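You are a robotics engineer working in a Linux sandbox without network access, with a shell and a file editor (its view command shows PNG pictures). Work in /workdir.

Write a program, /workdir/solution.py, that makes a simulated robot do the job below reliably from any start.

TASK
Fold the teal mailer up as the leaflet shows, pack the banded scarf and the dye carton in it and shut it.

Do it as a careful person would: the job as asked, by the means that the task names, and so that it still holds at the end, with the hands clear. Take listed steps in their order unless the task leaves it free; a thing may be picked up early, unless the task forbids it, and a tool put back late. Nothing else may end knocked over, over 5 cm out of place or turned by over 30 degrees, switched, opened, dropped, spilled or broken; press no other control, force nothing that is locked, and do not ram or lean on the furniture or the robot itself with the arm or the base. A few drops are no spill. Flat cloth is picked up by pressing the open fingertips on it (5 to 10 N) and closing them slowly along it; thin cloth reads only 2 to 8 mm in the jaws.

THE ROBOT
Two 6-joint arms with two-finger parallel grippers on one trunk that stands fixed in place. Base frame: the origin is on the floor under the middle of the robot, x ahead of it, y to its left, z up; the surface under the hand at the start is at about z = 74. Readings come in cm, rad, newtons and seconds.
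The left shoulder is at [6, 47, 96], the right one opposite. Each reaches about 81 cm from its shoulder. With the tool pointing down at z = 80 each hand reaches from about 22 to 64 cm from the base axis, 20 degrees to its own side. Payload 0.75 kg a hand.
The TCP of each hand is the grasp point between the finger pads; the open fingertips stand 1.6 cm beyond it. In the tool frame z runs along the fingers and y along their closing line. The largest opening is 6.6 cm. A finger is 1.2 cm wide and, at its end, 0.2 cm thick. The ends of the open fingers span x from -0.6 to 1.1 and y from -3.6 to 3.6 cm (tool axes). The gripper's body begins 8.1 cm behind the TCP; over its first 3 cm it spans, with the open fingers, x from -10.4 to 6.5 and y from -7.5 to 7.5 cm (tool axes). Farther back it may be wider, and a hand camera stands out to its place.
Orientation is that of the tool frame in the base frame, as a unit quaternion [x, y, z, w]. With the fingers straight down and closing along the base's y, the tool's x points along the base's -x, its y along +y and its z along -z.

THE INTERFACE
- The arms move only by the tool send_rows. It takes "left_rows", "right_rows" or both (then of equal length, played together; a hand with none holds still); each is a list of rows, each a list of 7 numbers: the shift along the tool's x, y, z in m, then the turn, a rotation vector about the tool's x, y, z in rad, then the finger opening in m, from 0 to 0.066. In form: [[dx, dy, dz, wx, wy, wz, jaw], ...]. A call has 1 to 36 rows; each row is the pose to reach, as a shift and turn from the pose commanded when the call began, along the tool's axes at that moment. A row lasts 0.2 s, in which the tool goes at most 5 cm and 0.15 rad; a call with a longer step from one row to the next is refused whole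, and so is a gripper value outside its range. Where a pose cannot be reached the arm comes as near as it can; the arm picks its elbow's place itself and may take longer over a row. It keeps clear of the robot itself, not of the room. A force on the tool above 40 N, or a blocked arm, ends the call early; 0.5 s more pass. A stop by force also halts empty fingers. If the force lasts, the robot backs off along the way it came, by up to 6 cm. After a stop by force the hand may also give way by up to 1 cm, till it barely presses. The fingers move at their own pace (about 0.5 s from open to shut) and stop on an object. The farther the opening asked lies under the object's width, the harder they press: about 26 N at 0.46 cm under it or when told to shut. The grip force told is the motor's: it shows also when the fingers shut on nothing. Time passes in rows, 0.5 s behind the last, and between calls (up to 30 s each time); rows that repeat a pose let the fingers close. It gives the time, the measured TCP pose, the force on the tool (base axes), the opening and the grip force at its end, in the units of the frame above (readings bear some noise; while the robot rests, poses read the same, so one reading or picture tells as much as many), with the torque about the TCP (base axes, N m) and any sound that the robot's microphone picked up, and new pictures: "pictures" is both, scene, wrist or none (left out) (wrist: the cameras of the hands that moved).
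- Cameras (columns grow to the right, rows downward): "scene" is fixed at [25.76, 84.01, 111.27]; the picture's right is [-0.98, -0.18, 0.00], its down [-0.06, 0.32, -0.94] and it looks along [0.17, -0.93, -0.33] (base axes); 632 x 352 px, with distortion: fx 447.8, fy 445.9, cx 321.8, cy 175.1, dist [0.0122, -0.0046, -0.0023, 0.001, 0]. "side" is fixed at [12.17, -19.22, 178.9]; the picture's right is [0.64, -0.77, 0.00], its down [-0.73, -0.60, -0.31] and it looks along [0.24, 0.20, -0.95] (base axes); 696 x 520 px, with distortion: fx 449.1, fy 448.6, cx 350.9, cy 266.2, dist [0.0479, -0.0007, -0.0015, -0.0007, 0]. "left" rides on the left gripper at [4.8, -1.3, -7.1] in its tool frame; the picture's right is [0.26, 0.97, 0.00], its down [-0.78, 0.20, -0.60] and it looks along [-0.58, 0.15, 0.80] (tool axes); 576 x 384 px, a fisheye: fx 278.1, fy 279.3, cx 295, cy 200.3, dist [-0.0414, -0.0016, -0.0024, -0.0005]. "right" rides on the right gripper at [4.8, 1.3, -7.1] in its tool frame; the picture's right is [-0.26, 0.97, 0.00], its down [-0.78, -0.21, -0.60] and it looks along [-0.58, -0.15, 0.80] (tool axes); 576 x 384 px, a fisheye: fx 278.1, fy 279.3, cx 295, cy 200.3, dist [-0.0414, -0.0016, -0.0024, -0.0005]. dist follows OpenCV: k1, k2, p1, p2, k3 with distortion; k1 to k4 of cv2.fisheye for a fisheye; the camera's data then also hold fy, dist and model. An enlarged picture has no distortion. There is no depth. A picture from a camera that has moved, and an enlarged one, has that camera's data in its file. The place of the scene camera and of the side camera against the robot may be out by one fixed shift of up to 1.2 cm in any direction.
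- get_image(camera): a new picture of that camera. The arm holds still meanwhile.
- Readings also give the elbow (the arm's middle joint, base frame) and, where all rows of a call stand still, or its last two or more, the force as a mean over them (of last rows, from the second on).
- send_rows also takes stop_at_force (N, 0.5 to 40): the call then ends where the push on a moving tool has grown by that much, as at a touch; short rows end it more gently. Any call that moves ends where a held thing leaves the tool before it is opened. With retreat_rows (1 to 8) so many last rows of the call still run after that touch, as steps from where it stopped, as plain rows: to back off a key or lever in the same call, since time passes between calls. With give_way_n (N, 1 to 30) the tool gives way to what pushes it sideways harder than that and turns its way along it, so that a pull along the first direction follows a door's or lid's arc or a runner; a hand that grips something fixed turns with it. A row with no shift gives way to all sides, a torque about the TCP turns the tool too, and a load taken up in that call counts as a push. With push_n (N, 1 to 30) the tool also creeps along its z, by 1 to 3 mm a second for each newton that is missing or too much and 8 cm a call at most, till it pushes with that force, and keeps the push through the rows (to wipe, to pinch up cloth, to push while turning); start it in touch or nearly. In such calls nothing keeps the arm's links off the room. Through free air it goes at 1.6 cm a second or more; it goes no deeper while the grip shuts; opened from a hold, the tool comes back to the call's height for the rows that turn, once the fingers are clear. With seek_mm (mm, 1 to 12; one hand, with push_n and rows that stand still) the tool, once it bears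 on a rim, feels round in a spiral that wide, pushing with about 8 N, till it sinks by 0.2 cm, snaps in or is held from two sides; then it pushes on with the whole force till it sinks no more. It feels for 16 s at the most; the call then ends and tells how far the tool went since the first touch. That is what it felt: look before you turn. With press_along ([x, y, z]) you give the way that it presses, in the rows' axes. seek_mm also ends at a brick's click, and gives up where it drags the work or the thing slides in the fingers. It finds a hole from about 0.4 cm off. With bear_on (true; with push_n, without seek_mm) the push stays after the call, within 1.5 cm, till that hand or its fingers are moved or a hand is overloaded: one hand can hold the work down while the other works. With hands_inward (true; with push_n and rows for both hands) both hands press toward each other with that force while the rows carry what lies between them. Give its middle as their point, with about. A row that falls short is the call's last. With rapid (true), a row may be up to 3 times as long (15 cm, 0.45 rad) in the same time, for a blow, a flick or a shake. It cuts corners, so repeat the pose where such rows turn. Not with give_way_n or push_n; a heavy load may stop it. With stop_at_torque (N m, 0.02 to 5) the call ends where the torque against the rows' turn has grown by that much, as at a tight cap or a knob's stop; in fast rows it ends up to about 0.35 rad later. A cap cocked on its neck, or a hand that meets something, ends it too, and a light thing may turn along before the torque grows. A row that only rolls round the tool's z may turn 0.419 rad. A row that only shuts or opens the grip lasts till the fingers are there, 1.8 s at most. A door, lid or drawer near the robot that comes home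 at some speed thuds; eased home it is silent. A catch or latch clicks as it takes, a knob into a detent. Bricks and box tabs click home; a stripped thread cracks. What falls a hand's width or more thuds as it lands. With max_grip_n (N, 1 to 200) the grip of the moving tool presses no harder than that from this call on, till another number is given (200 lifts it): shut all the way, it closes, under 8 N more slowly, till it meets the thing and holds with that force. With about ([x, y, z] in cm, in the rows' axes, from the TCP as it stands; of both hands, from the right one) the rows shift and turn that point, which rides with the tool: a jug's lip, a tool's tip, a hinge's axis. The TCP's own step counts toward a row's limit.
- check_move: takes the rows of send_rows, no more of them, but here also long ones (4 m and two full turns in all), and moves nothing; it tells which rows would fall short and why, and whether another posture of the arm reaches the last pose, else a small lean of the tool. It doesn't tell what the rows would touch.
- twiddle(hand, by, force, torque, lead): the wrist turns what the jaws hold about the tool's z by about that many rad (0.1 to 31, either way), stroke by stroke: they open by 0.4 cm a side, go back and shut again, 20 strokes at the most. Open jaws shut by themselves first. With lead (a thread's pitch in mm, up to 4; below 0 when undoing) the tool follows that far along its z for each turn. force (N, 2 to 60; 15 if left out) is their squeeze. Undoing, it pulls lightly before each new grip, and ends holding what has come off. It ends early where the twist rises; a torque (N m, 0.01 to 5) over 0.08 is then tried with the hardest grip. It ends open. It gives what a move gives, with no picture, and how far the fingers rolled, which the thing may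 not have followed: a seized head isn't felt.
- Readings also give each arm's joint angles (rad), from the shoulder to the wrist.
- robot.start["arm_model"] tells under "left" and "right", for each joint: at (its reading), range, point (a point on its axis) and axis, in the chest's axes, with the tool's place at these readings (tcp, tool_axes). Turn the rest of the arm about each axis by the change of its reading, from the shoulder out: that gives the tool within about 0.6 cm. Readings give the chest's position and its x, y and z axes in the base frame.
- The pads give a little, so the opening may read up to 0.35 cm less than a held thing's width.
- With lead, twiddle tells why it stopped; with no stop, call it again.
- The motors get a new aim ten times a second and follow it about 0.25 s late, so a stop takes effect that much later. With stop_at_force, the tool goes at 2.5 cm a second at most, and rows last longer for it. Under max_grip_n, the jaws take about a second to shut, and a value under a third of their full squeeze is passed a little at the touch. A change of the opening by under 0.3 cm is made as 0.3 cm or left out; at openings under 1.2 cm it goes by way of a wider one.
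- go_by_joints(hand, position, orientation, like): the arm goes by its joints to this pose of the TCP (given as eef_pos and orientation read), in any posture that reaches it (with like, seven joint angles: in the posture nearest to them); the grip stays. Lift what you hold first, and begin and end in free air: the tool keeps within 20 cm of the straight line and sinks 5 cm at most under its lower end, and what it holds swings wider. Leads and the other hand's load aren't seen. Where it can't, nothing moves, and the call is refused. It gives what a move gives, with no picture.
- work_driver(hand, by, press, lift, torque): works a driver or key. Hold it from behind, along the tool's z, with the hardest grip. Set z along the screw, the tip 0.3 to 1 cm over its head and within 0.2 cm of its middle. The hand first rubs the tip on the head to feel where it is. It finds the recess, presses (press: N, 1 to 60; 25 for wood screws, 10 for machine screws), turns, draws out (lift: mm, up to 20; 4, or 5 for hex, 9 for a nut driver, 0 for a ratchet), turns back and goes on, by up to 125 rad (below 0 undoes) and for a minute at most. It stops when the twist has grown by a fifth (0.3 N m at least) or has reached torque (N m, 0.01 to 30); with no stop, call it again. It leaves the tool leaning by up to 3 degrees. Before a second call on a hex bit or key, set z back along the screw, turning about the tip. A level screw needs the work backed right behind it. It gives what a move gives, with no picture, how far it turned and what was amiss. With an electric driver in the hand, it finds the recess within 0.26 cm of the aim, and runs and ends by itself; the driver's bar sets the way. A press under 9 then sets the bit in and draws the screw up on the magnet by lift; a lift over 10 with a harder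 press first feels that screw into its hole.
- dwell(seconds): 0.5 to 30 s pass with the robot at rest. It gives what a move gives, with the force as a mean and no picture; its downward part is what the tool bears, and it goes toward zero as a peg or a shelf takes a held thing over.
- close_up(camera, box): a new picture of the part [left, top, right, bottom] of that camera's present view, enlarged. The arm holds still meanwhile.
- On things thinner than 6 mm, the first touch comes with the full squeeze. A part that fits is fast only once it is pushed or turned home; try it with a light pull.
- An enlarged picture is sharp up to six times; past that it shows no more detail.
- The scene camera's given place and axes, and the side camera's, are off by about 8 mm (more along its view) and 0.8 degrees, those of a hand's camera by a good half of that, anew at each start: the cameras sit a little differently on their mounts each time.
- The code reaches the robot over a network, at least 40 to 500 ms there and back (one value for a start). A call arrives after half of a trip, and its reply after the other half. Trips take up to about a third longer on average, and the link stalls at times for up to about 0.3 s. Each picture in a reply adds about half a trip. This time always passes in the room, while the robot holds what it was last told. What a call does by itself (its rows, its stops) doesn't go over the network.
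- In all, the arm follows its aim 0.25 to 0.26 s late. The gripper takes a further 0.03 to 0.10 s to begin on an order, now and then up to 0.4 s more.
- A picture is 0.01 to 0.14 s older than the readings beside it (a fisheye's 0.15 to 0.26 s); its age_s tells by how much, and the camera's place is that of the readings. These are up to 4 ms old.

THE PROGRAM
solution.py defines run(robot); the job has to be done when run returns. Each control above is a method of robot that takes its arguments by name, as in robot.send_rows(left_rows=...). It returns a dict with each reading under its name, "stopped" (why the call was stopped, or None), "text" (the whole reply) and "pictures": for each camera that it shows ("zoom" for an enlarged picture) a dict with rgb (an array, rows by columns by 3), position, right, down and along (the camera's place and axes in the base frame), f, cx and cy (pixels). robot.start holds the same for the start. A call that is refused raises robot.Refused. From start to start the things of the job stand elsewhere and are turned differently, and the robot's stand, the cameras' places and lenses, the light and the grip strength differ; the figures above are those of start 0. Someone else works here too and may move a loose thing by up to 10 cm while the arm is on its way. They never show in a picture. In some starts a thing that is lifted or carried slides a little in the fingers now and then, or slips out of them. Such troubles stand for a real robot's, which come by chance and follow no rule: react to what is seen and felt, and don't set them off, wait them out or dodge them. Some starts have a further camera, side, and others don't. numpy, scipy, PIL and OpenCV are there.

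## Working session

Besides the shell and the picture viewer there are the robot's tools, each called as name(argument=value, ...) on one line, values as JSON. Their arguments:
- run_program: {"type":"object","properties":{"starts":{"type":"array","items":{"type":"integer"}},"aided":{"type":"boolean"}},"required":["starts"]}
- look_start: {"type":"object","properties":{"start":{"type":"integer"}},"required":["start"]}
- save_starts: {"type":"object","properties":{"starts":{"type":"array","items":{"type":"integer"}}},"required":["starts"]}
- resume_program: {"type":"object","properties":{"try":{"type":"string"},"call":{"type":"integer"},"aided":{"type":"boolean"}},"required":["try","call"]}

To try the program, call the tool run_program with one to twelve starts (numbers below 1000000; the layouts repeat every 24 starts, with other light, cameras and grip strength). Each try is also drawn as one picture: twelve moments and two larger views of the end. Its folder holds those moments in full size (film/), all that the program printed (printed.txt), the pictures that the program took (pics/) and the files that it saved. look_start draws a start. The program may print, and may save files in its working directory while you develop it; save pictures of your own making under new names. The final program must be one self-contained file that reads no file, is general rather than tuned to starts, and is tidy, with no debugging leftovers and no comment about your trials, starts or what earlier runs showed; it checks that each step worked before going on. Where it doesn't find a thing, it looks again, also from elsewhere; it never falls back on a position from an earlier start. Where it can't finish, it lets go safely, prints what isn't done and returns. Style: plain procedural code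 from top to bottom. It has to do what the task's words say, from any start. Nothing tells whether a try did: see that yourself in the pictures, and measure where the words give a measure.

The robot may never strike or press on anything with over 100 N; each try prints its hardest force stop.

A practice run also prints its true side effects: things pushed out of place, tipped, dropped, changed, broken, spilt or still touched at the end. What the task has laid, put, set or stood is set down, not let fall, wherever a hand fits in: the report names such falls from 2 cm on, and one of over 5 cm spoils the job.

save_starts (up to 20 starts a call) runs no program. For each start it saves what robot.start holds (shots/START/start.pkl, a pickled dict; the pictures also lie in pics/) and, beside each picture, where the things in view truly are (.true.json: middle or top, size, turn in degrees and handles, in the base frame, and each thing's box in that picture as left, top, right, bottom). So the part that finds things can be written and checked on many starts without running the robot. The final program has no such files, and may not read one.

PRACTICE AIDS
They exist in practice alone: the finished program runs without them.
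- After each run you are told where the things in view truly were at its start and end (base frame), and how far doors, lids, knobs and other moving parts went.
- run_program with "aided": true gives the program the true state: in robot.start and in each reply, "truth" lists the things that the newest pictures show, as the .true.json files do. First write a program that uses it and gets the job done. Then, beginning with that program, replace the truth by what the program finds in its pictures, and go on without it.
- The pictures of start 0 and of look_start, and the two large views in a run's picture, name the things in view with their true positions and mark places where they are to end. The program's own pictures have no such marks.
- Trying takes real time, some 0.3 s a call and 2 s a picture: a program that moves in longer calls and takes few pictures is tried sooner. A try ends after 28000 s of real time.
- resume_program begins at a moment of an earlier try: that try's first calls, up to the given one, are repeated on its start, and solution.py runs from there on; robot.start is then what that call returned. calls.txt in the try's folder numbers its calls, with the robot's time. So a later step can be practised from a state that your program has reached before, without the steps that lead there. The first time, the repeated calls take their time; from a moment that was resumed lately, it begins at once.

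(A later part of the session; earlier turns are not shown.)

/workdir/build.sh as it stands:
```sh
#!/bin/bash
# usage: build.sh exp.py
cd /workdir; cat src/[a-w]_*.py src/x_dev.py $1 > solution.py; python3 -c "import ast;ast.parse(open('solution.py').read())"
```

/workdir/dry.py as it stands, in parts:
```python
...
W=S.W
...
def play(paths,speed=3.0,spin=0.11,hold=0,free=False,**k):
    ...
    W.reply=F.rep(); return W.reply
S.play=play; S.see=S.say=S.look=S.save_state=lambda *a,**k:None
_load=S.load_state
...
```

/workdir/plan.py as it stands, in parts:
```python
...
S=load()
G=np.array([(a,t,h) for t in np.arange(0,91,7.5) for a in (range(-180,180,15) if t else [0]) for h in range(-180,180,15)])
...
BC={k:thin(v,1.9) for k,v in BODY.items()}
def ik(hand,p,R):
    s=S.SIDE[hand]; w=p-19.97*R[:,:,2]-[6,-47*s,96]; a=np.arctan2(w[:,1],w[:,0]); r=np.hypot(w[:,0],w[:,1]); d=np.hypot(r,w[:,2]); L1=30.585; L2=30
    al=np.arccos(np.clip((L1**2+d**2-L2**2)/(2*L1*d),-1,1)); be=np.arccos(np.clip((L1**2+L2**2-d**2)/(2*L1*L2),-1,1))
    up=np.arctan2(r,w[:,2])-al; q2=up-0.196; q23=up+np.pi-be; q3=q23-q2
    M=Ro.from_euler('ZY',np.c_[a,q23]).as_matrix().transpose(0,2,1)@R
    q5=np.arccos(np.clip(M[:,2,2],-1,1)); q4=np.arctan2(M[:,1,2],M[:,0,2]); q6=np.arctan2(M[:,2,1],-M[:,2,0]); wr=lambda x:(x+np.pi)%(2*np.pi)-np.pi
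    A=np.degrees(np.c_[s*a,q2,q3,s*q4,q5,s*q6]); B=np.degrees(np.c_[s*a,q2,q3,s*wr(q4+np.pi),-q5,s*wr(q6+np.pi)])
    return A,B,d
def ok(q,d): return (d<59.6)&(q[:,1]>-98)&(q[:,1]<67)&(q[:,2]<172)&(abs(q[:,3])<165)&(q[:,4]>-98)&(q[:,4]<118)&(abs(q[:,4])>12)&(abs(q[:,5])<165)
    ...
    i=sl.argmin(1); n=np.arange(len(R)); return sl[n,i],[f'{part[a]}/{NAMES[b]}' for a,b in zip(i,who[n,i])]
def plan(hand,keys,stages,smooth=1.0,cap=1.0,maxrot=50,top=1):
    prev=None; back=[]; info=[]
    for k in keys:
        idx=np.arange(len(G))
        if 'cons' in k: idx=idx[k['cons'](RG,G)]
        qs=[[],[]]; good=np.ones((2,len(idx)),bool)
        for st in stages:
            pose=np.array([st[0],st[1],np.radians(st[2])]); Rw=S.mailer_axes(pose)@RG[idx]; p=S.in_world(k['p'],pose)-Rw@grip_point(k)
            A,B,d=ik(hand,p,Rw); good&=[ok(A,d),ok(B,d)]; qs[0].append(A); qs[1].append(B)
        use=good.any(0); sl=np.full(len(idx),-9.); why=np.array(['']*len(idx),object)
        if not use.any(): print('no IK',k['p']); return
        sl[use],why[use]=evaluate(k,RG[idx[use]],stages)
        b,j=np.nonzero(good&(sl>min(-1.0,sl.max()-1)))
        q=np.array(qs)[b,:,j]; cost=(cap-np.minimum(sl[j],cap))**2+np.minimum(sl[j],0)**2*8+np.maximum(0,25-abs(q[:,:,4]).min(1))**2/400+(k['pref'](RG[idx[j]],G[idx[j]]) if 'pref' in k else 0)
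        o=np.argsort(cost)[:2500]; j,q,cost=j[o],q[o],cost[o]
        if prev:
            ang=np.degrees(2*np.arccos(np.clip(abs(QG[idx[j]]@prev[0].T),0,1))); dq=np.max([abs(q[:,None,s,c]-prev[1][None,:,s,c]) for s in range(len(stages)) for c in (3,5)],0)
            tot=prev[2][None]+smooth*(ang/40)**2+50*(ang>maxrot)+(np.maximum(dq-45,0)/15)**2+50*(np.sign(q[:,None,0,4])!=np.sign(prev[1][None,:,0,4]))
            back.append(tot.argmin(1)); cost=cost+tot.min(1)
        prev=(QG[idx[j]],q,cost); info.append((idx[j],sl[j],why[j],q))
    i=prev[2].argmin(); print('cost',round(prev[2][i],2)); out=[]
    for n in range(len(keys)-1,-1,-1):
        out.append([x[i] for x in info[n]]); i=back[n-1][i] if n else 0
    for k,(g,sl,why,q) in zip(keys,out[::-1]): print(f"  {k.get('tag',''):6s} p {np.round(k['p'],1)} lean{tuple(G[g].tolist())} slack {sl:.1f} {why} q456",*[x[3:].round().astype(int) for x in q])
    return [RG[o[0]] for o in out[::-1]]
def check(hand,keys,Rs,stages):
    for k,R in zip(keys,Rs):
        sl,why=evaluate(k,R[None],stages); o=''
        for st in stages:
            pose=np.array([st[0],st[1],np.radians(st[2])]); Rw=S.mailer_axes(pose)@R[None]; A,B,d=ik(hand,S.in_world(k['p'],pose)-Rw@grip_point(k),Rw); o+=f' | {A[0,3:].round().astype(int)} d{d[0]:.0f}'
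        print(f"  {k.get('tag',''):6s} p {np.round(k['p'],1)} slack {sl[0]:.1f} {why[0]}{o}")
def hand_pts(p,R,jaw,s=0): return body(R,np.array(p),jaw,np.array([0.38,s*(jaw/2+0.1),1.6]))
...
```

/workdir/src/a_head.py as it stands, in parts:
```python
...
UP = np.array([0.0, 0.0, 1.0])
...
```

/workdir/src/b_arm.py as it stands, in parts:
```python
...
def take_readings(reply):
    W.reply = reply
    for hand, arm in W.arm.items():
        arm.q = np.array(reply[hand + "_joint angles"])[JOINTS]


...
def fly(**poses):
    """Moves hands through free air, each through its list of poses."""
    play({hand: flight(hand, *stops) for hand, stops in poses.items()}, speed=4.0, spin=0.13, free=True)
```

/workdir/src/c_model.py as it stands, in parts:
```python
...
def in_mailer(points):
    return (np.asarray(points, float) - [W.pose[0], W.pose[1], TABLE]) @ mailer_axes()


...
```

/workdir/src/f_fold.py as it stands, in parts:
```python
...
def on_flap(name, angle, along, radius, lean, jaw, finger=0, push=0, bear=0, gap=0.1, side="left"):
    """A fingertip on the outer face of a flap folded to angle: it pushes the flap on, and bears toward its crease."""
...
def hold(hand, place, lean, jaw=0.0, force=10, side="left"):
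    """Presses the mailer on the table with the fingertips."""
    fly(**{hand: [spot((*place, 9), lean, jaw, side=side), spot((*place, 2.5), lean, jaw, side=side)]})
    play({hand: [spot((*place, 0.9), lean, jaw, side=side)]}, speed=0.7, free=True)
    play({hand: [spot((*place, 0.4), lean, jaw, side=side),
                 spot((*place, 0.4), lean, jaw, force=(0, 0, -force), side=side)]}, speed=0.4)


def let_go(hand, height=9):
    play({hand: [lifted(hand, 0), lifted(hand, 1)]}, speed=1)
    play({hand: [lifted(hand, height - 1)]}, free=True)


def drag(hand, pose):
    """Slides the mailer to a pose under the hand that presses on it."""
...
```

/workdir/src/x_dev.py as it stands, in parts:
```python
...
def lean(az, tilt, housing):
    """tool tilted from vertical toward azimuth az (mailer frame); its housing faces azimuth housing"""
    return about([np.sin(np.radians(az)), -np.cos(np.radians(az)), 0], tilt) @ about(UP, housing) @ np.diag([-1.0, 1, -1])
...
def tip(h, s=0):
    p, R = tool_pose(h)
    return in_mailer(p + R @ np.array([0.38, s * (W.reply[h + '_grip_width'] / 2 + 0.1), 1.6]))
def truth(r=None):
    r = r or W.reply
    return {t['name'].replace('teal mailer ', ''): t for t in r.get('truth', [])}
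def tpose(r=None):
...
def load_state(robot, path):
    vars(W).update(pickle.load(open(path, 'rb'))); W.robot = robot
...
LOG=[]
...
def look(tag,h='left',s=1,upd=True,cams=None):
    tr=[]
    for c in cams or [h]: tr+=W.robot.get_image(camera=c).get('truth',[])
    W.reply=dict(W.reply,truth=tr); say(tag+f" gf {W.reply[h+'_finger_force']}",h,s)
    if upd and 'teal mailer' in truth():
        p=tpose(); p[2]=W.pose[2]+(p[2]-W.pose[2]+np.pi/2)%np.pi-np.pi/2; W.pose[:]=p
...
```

View /workdir/pics/t.png

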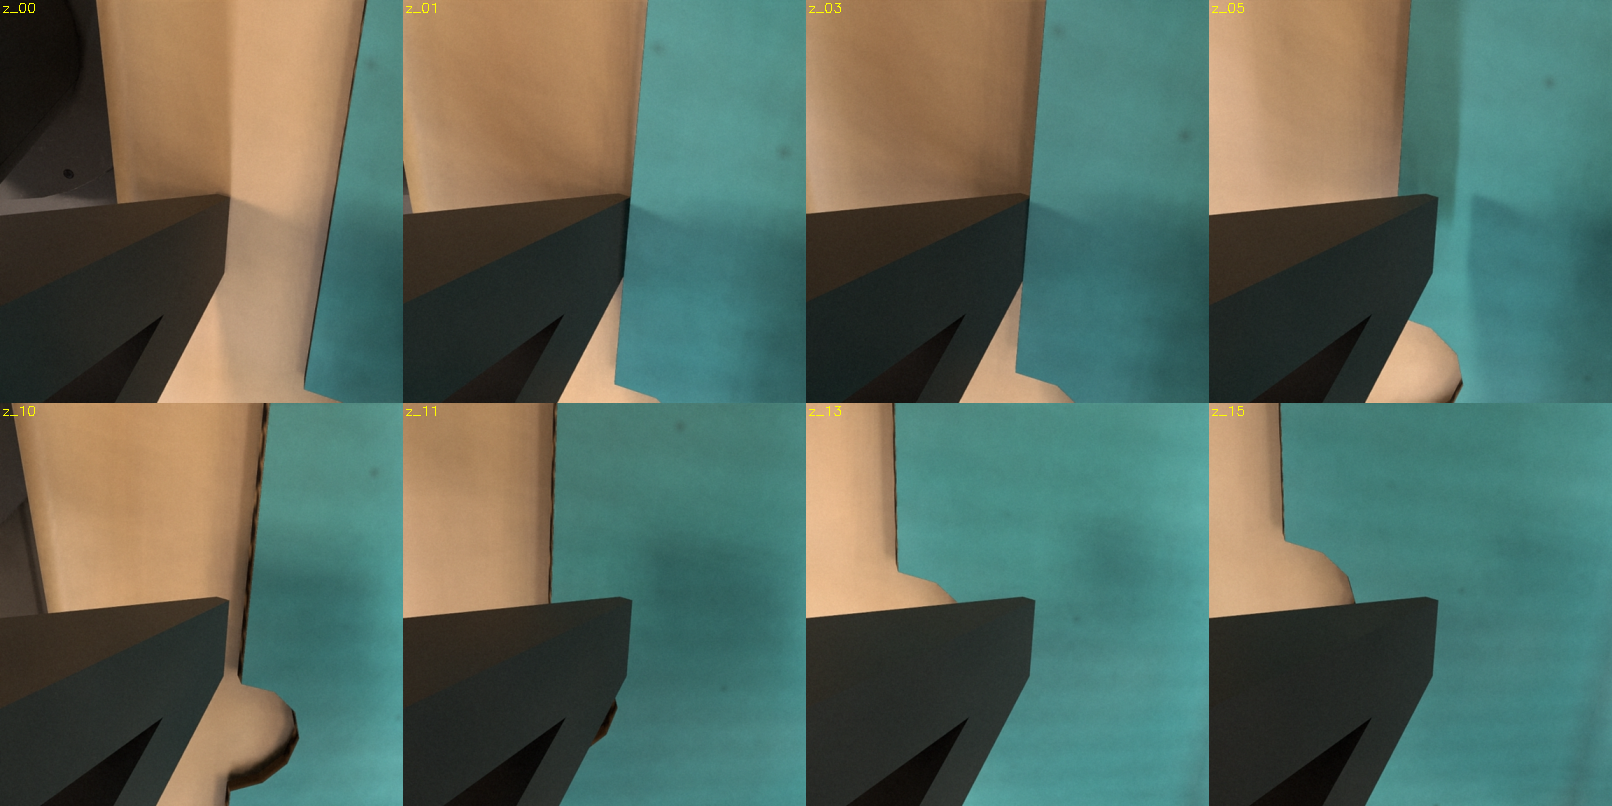

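```bash
cd /workdir && cat > exp/e19.py <<'E'
def st(h,s):
    t=tip(h,s); return f"({t[1]:.2f},{t[2]:.2f} gf{W.reply[h+'_finger_force']:.1f})"
def fw(): return truth().get('front wall',{}).get('now')
def upd():
    if 'teal mailer' in truth():
        p=tpose(); p[2]=W.pose[2]+(p[2]-W.pose[2]+np.pi/2)%np.pi-np.pi/2; o=f' M{in_mailer([*p[:2],74])[:2]} {np.degrees(p[2]-W.pose[2]):.1f}'; W.pose[:]=p; return o
    return ''
def trial(tilt,down,bear,speed):
    h='left'; r=6.2; f=1; o=''; L=(90,tilt,180); X=-3
    def B(gap,height,d=0,b=0):
        p,rot,jaw,force=on_flap('front',0,X,r+gap,L,6.0,f,bear=b,gap=-height); return p,rot,jaw,force-d*UP
    fly(left=[B(0.8,2)]); play({h:[B(0.8,0.6)]},speed=0.7,free=True)
    play({h:[B(0.8,0),B(0.8,0,down),B(0.4,0,down),B(0,0,down,bear)]},speed=0.3,pictures='wrist'); o+=st(h,f)+f' {fw()}'
    play({h:[B(0,0,0,bear)]+[on_flap('front',a,X,r,L,6.0,f,bear=bear,gap=0) for a in (10,)]},speed=speed,pictures='wrist'); o+=st(h,f)+f' {fw()}'
    play({h:[on_flap('front',10,X,r+0.3,L,6.0,f,gap=0),on_flap('front',10,X,r+1.2,L,6.0,f,gap=0)]},speed=0.7,pictures='wrist')
    print(tilt,down,bear,speed,o,'rest',fw(),upd())
def run(robot):
  try:
    load_state(robot,'/workdir/runs/026_start7/d.state'); take_readings(robot.start); W.angle={}
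    drag('right',W.pose+[3.5,0,0]); let_go('right'); look('m',cams=['right','side'])
    hold('right',(-2,3),(180,35,-170),0,12); look('m',cams=['right','side'])
    for a in [(9,4,8,.3),(9,10,8,.3),(18,4,8,.3),(18,10,8,.3),(30,4,8,.3),(30,10,8,.3),(18,4,8,1.2),(18,4,12,.3),(18,4,4,.3)]:
        trial(*a); trial(*a)
  finally: pickle.dump((robot.start,LOG),open('log.pkl','wb'))
E
./build.sh exp/e19.py; sed -i 's/S.see=S.say=S.look=S.save_state=/S.see=S.say=S.look=S.save_state=S.fw=/' dry.py; python3 dry.py | grep '::\|UNR' | sort | uniq -c | sort -rn | head -12
```

```text
Traceback (most recent call last):
  File "/workdir/dry.py", line 47, in <module>
    try: S.run(F)
         ~~~~~^^^
  File "solution.py", line 623, in run
    hold('right',(-2,3),(180,35,-170),0,12); look('m',cams=['right','side'])
    ~~~~^^^^^^^^^^^^^^^^^^^^^^^^^^^^^^^^^^^
  File "solution.py", line 467, in hold
    fly(**{hand: [spot((*place, 9), lean, jaw, side=side), spot((*place, 2.5), lean, jaw, side=side)]})
    ~~~^^^^^^^^^^^^^^^^^^^^^^^^^^^^^^^^^^^^^^^^^^^^^^^^^^^^^^^^^^^^^^^^^^^^^^^^^^^^^^^^^^^^^^^^^^^^^^^^
  File "solution.py", line 239, in fly
    play({hand: flight(hand, *stops) for hand, stops in poses.items()}, speed=4.0, spin=0.13, free=True)
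                ~~~~~~^^^^^^^^^^^^^^
  File "solution.py", line 224, in flight
    raise Stuck("a pose is out of the arm's reach")
S.Stuck: a pose is out of the arm's reach
```

```bash
cd /workdir && sed -i 's/W.pose+\[3.5,0,0\]/W.pose+[3.0,-3,0]/; s/(180,35,-170)/(180,40,-170)/' exp/e19.py && ./build.sh exp/e19.py; python3 dry.py | grep '::\|UNR' | sort | uniq -c | sort -rn | head -12
```

```text
     10 trial:617 :: l q6 -168.1, l HAND 3.7
     10 trial:616 :: l q6 -167.6, l HAND 3.7
     10 trial:615 :: l q6 -169.1, l HAND 3.8
     10 trial:614 :: l q6 -168.4, l HAND 3.9
      8 trial:614 :: l q6 -166.8
      4 trial:617 :: l rail/bench 1.2
      4 trial:617 :: l HAND 2.2
      4 trial:616 :: l rail/bench 2.3
      4 trial:616 :: l HAND 2.1
      4 trial:615 :: l rail/bench 1.5
      4 trial:615 :: l HAND 2.4
      4 trial:614 :: l rail/bench 1.5
```

resume_program(try="026_start7", call=36, aided=true)

```text
start 7: the program ran to its end; ended at 278 s after 102 calls; force stops 0; side effects: order box is still touched; picture: runs/028_start7/film.png
truly, at the start (base frame, cm): teal mailer middle [35.8, 9.8, 74.1], turned -86.0 degrees; banded scarf middle [40.0, -25.9, 75.8], turned 88.0 degrees; teal mailer inside top [36.2, 9.9, 74.3], turned -86.0 degrees; dye carton middle [49.9, -26.9, 75.8], turned 79.0 degrees; teal mailer left outer wall middle [34.9, 22.3, 74.1], turned to -0.0 degrees (shut 90.0, open 0.0); teal mailer left back ear middle [43.6, 21.9, 74.1], turned to 0.0 degrees (shut 90.0, open 0.0); teal mailer back wall middle [44.6, 10.5, 74.1], turned to -0.0 degrees (shut 90.0, open 0.0); teal mailer left wall top middle [34.6, 25.8, 74.1], turned to 0.0 degrees (shut 90.0, open 0.0); teal mailer left front ear middle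 [26.3, 20.6, 74.1], turned to -0.0 degrees (shut 90.0, open 0.0); teal mailer front wall middle [27.1, 9.2, 74.1], turned to 0.0 degrees (shut 90.0, open 0.0); teal mailer left inner wall middle [34.4, 29.2, 74.1], turned to 0.0 degrees (shut 90.0, open 0.0); teal mailer left lid wing middle [52.5, 21.6, 74.1], turned to 0.0 degrees (shut 90.0, open 0.0); teal mailer lid middle [53.2, 11.1, 74.1], turned to -0.0 degrees (shut 90.0, open 0.0); goods board middle [45.0, -26.4, 74.4], turned 84.0 degrees; teal mailer right back ear middle [45.3, -1.0, 74.1], turned to 0.0 degrees (shut 90.0, open 0.0); teal mailer right outer wall middle [36.7, -2.6, 74.1], turned to -0.0 degrees (shut 90.0, open 0.0)
truly, at the end (base frame, cm): teal mailer middle [41.9, 7.6, 74.1], turned -91.0 degrees; banded scarf middle [40.0, -25.9, 75.8], turned 88.0 degrees; teal mailer inside top [42.3, 7.6, 74.3], turned -91.0 degrees; dye carton middle [49.9, -26.9, 75.8], turned 79.0 degrees; teal mailer back wall middle [50.7, 7.5, 74.2], turned to 0.1 degrees (shut 90.0, open 0.0); teal mailer front wall middle [33.1, 7.7, 74.1], turned to -0.0 degrees (shut 90.0, open 0.0); teal mailer left front ear middle [33.4, 19.2, 74.2], turned to 0.0 degrees (shut 90.0, open 0.0); teal mailer left outer wall middle [42.0, 20.1, 74.2], turned to 0.4 degrees (shut 90.0, open 0.0); teal mailer left back ear middle [50.7, 19.0, 74.2], turned to 0.0 degrees (shut 90.0, open 0.0); teal mailer right back ear middle [50.4, -4.0, 74.2], turned to 0.1 degrees (shut 90.0, open 0.0); teal mailer right outer wall middle [41.7, -4.9, 74.2], turned to 0.1 degrees (shut 90.0, open 0.0); teal mailer lid middle [59.3, 7.4, 74.2], turned to -0.1 degrees (shut 90.0, open 0.0); teal mailer left wall top middle [42.1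, 23.6, 74.2], turned to -0.0 degrees (shut 90.0, open 0.0); teal mailer right front ear middle [33.0, -3.8, 74.2], turned to 0.0 degrees (shut 90.0, open 0.0); teal mailer left lid wing middle [59.5, 17.9, 74.2], turned to 0.6 degrees (shut 90.0, open 0.0); teal mailer right wall top middle [41.7, -8.4, 74.2], turned to 0.0 degrees (shut 90.0, open 0.0)
truly, parts that move: teal mailer left outer wall turns from 90 (shut) to 0 (open) degrees: -0 at the start, -0 to 0.5 on the way, 0.4 at the end; teal mailer left back ear turns from 90 (shut) to 0 (open) degrees: 0 at the start, 0 to 0 on the way, 0 at the end; teal mailer back wall turns from 90 (shut) to 0 (open) degrees: -0 at the start, -0 to 0.1 on the way, 0.1 at the end; teal mailer left wall top turns from 90 (shut) to 0 (open) degrees: 0 at the start, -0.1 to 0 on the way, -0 at the end; teal mailer left front ear turns from 90 (shut) to 0 (open) degrees: -0 at the start, -0 to -0 on the way, 0 at the end; teal mailer front wall turns from 90 (shut) to 0 (open) degrees: 0 at the start, 0 to 14.4 on the way, -0 at the end; teal mailer left inner wall turns from 90 (shut) to 0 (open) degrees: 0 at the start, 0 to 0 on the way, -0 at the end; teal mailer left lid wing turns from 90 (shut) to 0 (open) degrees: 0 at the start, 0 to 0.7 on the way, 0.6 at the end
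[81] m gf 0.0 l:tip [-22.03  -3.42  12.14] F [-0.01  3.81 -3.2 ] g 6.6  | M [-0.4  -0.03  0.1 ] yaw 3 tilt 0  
[88] m gf 0.1 l:tip [-21.8   -2.29  12.19] F [-0.9   2.97 -2.8 ] g 6.6 llw=1 | M [-0.1  0.1  0.1] yaw -0 tilt 0  
9 4 8 0.3 (-11.85,-0.17 gf3.7) 0.2(-11.75,0.59 gf5.8) 6.9 rest 0.0  M[0. 0.] 0.0
9 4 8 0.3 (-11.79,-0.13 gf3.5) -0.0(-11.74,0.57 gf5.8) 6.3 rest 0.2  M[0. 0.] 0.0
9 10 8 0.3 (-12.58,-0.18 gf6.3) 0.2(-11.68,0.87 gf4.1) 9.0 rest -0.0  M[-0.   0.1] 0.3
9 10 8 0.3 (-12.62,-0.14 gf7.0) -0.0(-11.78,0.61 gf6.5) 7.3 rest 0.0  M[0. 0.] 0.0
18 4 8 0.3 (-11.81,0.03 gf2.7) 0.0(-11.56,1.39 gf4.8) 11.9 rest -0.0  M[0.1 0. ] -0.0
18 4 8 0.3 (-11.76,-0.11 gf4.1) -0.0(-10.48,2.17 gf0.1) 0.6 rest 0.6  M[0. 0.] 0.0
18 10 8 0.3 (-12.44,-0.19 gf3.2) 0.6(-11.54,1.42 gf4.0) 14.4 rest 0.1  M[-0.   0.1] 0.6
18 10 8 0.3 (-12.32,-0.16 gf2.1) 0.1(-10.42,2.28 gf0.1) -0.0 rest -0.0  M[0.1 0.1] 0.3
30 4 8 0.3 (-11.84,-0.08 gf1.3) -0.0(-10.50,2.08 gf0.1) -0.0 rest -0.0  M[0. 0.] 0.0
30 4 8 0.3 (-11.79,-0.07 gf1.7) 0.0(-10.54,2.05 gf0.1) -0.0 rest -0.0  M[0. 0.] 0.0
30 10 8 0.3 (-12.24,-0.16 gf0.1) -0.0(-10.57,2.08 gf0.0) -0.0 rest -0.0  M[0. 0.] 0.0
30 10 8 0.3 (-12.19,-0.12 gf0.1) -0.0(-10.43,2.07 gf0.0) -0.0 rest -0.0  M[0. 0.] 0.0
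18 4 8 1.2 (-11.22,1.12 gf0.0) -0.0(-10.38,4.18 gf0.1) -0.0 rest -0.0  M[0. 0.] 0.0
18 4 8 1.2 (-11.30,0.84 gf0.1) -0.0(-10.51,3.90 gf0.1) -0.0 rest -0.0  M[0. 0.] -0.3
18 4 12 0.3 (-10.59,0.62 gf0.0) -0.0(-9.51,4.22 gf0.1) -0.0 rest -0.0  M[0. 0.] 0.0
18 4 12 0.3 (-10.78,0.43 gf0.1) -0.0(-9.52,4.26 gf0.1) -0.0 rest -0.0  M[0. 0.] 0.0
18 4 4 0.3 (-12.34,-0.12 gf0.4) -0.0(-10.98,3.93 gf0.0) -0.0 rest -0.0  M[0. 0.] 0.0
18 4 4 0.3 (-12.61,-0.15 gf0.7) -0.0(-10.87,3.94 gf0.0) -0.0 rest -0.0  M[0. 0.] 0.0
```

```bash
cd /workdir && cat > p1.py <<'E'
from plan import *
def H(tag,ps,keys,ST,jaw=0):
  print(tag)
  for p in ps:
    for lo,hi in ((90,180),(-60,90),(-180,-60)):
      plan('right',[dict(p=np.array([*p,0.3]),jaw=jaw,both=True,angle=a,cons=lambda R,G:(G[:,1]<50)&(G[:,2]>=lo)&(G[:,2]<hi),other=o) for a,o in keys],ST,smooth=100,cap=1.2,brief=True)
L=S.lean(45,13,180)
H('front',((3,1),(5,2)),[({'back':50,'front':0},hand_pts((0,-12,0),L,6,1)),({'back':50,'front':80},hand_pts((0,-6.7,5.4),L,6,1))],[(39.5,10,-90),(39.5,20,-90)])
check('left',[dict(p=np.array(p),jaw=6,s=1,angle={}) for p in ((0,-12.6,0),(0,-6.7,5.4))],[L,L],[(39.5,10,-90),(39.5,20,-90)])
H('ear',((5,8),),[({},hand_pts((-14,8,0),S.lean(0,9,90),6,1))],[(34,10,-90),(33,20,-90)])
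H('page',((5,-1),(5,1)),[({'back':90},hand_pts((-7,5.8,5.5),S.lean(-14,73,0),6.6,1))],[(34,10,-90),(33,20,-90)])
E
python3 - <<'E'
s=open('/workdir/plan.py').read()
s=s.replace("maxrot=50,top=1)","maxrot=50,brief=False)").replace("i=prev[2].argmin(); print('cost',round(prev[2][i],2)); out=[]","i=prev[2].argmin(); cost=prev[2][i]; out=[]")
s=s.replace("    for k,(g,sl,why,q) in zip(keys,out[::-1]): print","    show=list(zip(keys,out[::-1]))\n    for k,(g,sl,why,q) in [min(show,key=lambda o:o[1][1])] if brief else show: print")
s=s.replace("A,B,d=ik(hand,p,Rw); good&=[ok(A,d),ok(B,d)]","A,B,d=ik(hand,p,Rw); good&=[ok(A,d),ok(B,d)&BOTH]").replace("def ik(hand","BOTH=False\ndef ik(hand")
open('/workdir/plan.py','w').write(s)
E
python3 p1.py
```

```text
front
no IK [3.  1.  0.3]
no IK [3.  1.  0.3]
no IK [3.  1.  0.3]
         p [5.  2.  0.3] lean(165.0, 45.0, 120.0) slack 0.3 cam/rfe q456 [ 74  18 -47] [33 25  1]
         p [5.  2.  0.3] lean(165.0, 45.0, 75.0) slack -0.6 cam/rfe q456 [76 18 -4] [33 25 45]
         p [5.  2.  0.3] lean(165.0, 45.0, -90.0) slack -0.6 housing/rfe q456 [ 78  18 159] [  34   24 -150]
         p [  0.  -12.6   0. ] slack -0.0 f-/front | [ -7  26 154] d39 | [ -3  16 141] d31
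         p [ 0.  -6.7  5.4] slack 7.5 rail/base | [ -2  38 143] d43 | [  2  30 130] d35
ear
         p [5.  8.  0.3] lean(165.0, 45.0, 120.0) slack 0.6 rail/table q456 [ 73  19 -46] [33 24  1]
         p [5.  8.  0.3] lean(150.0, 37.5, 15.0) slack 1.4 housing/ri q456 [ 17  13 114] [  0  31 136]
         p [5.  8.  0.3] lean(165.0, 45.0, -165.0) slack 0.9 cam/rbe q456 [  74   18 -121] [ 33  24 -74]
page
         p [ 5.  -1.   0.3] lean(120.0, 37.5, 90.0) slack 1.4 housing/rw q456 [-56  29 117] [-37  45  97]
         p [ 5.  -1.   0.3] lean(120.0, 37.5, 45.0) slack 1.4 rail/bench q456 [-57  28 163] [-38  44 142]
         p [ 5.  -1.   0.3] lean(135.0, 30.0, -180.0) slack 1.4 rail/rw q456 [-27  24  -1] [-19  44  -8]
         p [5.  1.  0.3] lean(120.0, 45.0, 150.0) slack 0.9 cam/rfe q456 [-77  28  76] [-50  40  48]
         p [5.  1.  0.3] lean(120.0, 37.5, 45.0) slack 1.5 housing/rw q456 [-55  28 158] [-36  45 139]
         p [5.  1.  0.3] lean(135.0, 37.5, -135.0) slack 0.8 housing/bench q456 [-52  16 -22] [-30  32 -43]
```

```bash
cd /workdir && cat > p1.py <<'E'
from plan import *
def H(hand,tag,ps,keys,ST,jaw=0):
  print(tag)
  for p in ps:
    for lo,hi in ((60,180),(-60,60),(-180,-60)):
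      plan(hand,[dict(p=np.array([*p,0.3]),jaw=jaw,both=True,angle=a,cons=lambda R,G:(G[:,1]<50)&(G[:,2]>=lo)&(G[:,2]<hi),other=o) for a,o in keys],ST,smooth=100,cap=1.2,brief=True)
ST=[(39.5,10,-90),(39.5,20.5,-90)]
for ho,s in ((0,-1),(180,1)):
  L=[S.lean(148,16,ho),S.lean(140,23,ho)]
  check('right',[dict(p=np.array(p),jaw=6,s=s,angle={}) for p in ((7,-12.6,0),(7,-6.7,5.4))],L,ST)
  print(L[0][:,1],L[0][:,0])
  H('left','front',((3,2),(5,3)),[({'back':50,'front':0},hand_pts((7,-12,0),L[0],6,s)),({'back':50,'front':80},hand_pts((7,-6.7,5.4),L[1],6,s))],ST)
H('right','ear',((6.5,4.5),(6.5,7.5)),[({},hand_pts((-14,8,0),S.lean(0,9,90),6,1))],[(34,10,-90),(33,20.5,-90)])
H('right','page',((6.5,0),),[({'back':90},hand_pts((-7,5.8,5.5),S.lean(-14,73,0),6.6,1))],[(34,10,-90),(33,20.5,-90)])
E
python3 p1.py
```

```text
         p [  7.  -12.6   0. ] slack -0.2 f+/front | [ -3  37 157] d49 | [ -4  60 161] d59
         p [ 7.  -6.7  5.4] slack 7.5 rail/base | [ -7  37 155] d50 | [ -7  58 158] d59
[0.02 0.99 0.15] [-0.97 -0.02  0.23]
front
         p [3.  2.  0.3] lean(0.0, 22.5, 165.0) slack 0.9 rail/lid q456 [28 37 95] [37 33 76]
         p [3.  2.  0.3] lean(15.0, 37.5, 45.0) slack 0.6 rail/HAND q456 [ 74  21 -72] [ 85  27 -95]
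         p [3.  2.  0.3] lean(0.0, 22.5, -180.0) slack 0.7 rail/lid q456 [ 29  37 110] [37 33 90]
         p [5.  3.  0.3] lean(15.0, 30.0, 165.0) slack 0.2 f+/HAND q456 [40 24 84] [58 24 55]
         p [5.  3.  0.3] lean(15.0, 45.0, 45.0) slack -0.0 rail/HAND q456 [ 96  24 -93] [ 100   32 -109]
         p [5.  3.  0.3] lean(15.0, 30.0, -180.0) slack -0.3 f+/HAND q456 [40 24 99] [59 24 69]
         p [  7.  -12.6   0. ] slack -0.2 f-/front | [ -3  38 -22] d50 | [ -4  63 -19] d60
         p [ 7.  -6.7  5.4] slack 7.5 rail/base | [ -7  38 -25] d50 | [ -7  62 -22] d60
[-0.02 -0.99 -0.15] [ 0.97  0.02 -0.23]
front
         p [3.  2.  0.3] lean(0.0, 22.5, 165.0) slack 0.8 cam/HAND q456 [28 37 95] [37 33 76]
         p [3.  2.  0.3] lean(15.0, 37.5, 45.0) slack 0.5 rail/HAND q456 [ 74  21 -72] [ 85  27 -95]
         p [3.  2.  0.3] lean(0.0, 22.5, -180.0) slack 0.6 cam/HAND q456 [ 29  37 110] [37 33 90]
         p [5.  3.  0.3] lean(15.0, 30.0, 165.0) slack -0.1 cam/HAND q456 [40 24 84] [58 24 55]
         p [5.  3.  0.3] lean(15.0, 45.0, 45.0) slack -0.1 rail/HAND q456 [ 96  24 -93] [ 100   32 -109]
         p [5.  3.  0.3] lean(15.0, 30.0, -180.0) slack -0.3 f+/HAND q456 [40 24 99] [59 24 69]
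ear
         p [6.5 4.5 0.3] lean(165.0, 30.0, 90.0) slack 3.3 rail/table q456 [25 26 33] [11 43 54]
         p [6.5 4.5 0.3] lean(165.0, 30.0, 15.0) slack 2.7 housing/table q456 [ 26  25 107] [ 11  41 129]
         p [6.5 4.5 0.3] lean(165.0, 30.0, -165.0) slack 3.4 cam/table q456 [ 24  26 -71] [ 10  43 -50]
         p [6.5 7.5 0.3] lean(165.0, 37.5, 120.0) slack 2.1 cam/table q456 [ 45  22 -19] [20 34 14]
         p [6.5 7.5 0.3] lean(165.0, 37.5, 45.0) slack 1.8 rail/table q456 [47 21 54] [21 33 88]
         p [6.5 7.5 0.3] lean(165.0, 37.5, -180.0) slack 2.1 cam/table q456 [ 45  21 -78] [ 19  34 -45]
page
         p [6.5 0.  0.3] lean(120.0, 37.5, 150.0) slack 1.9 rail/bench q456 [-58  27  58] [-38  44  37]
         p [6.5 0.  0.3] lean(120.0, 30.0, 30.0) slack 2.2 rail/bench q456 [-37  30 156] [-26  50 145]
         p [6.5 0.  0.3] lean(120.0, 37.5, -180.0) slack 1.9 rail/bench q456 [-58  27  28] [-38  44   7]
```

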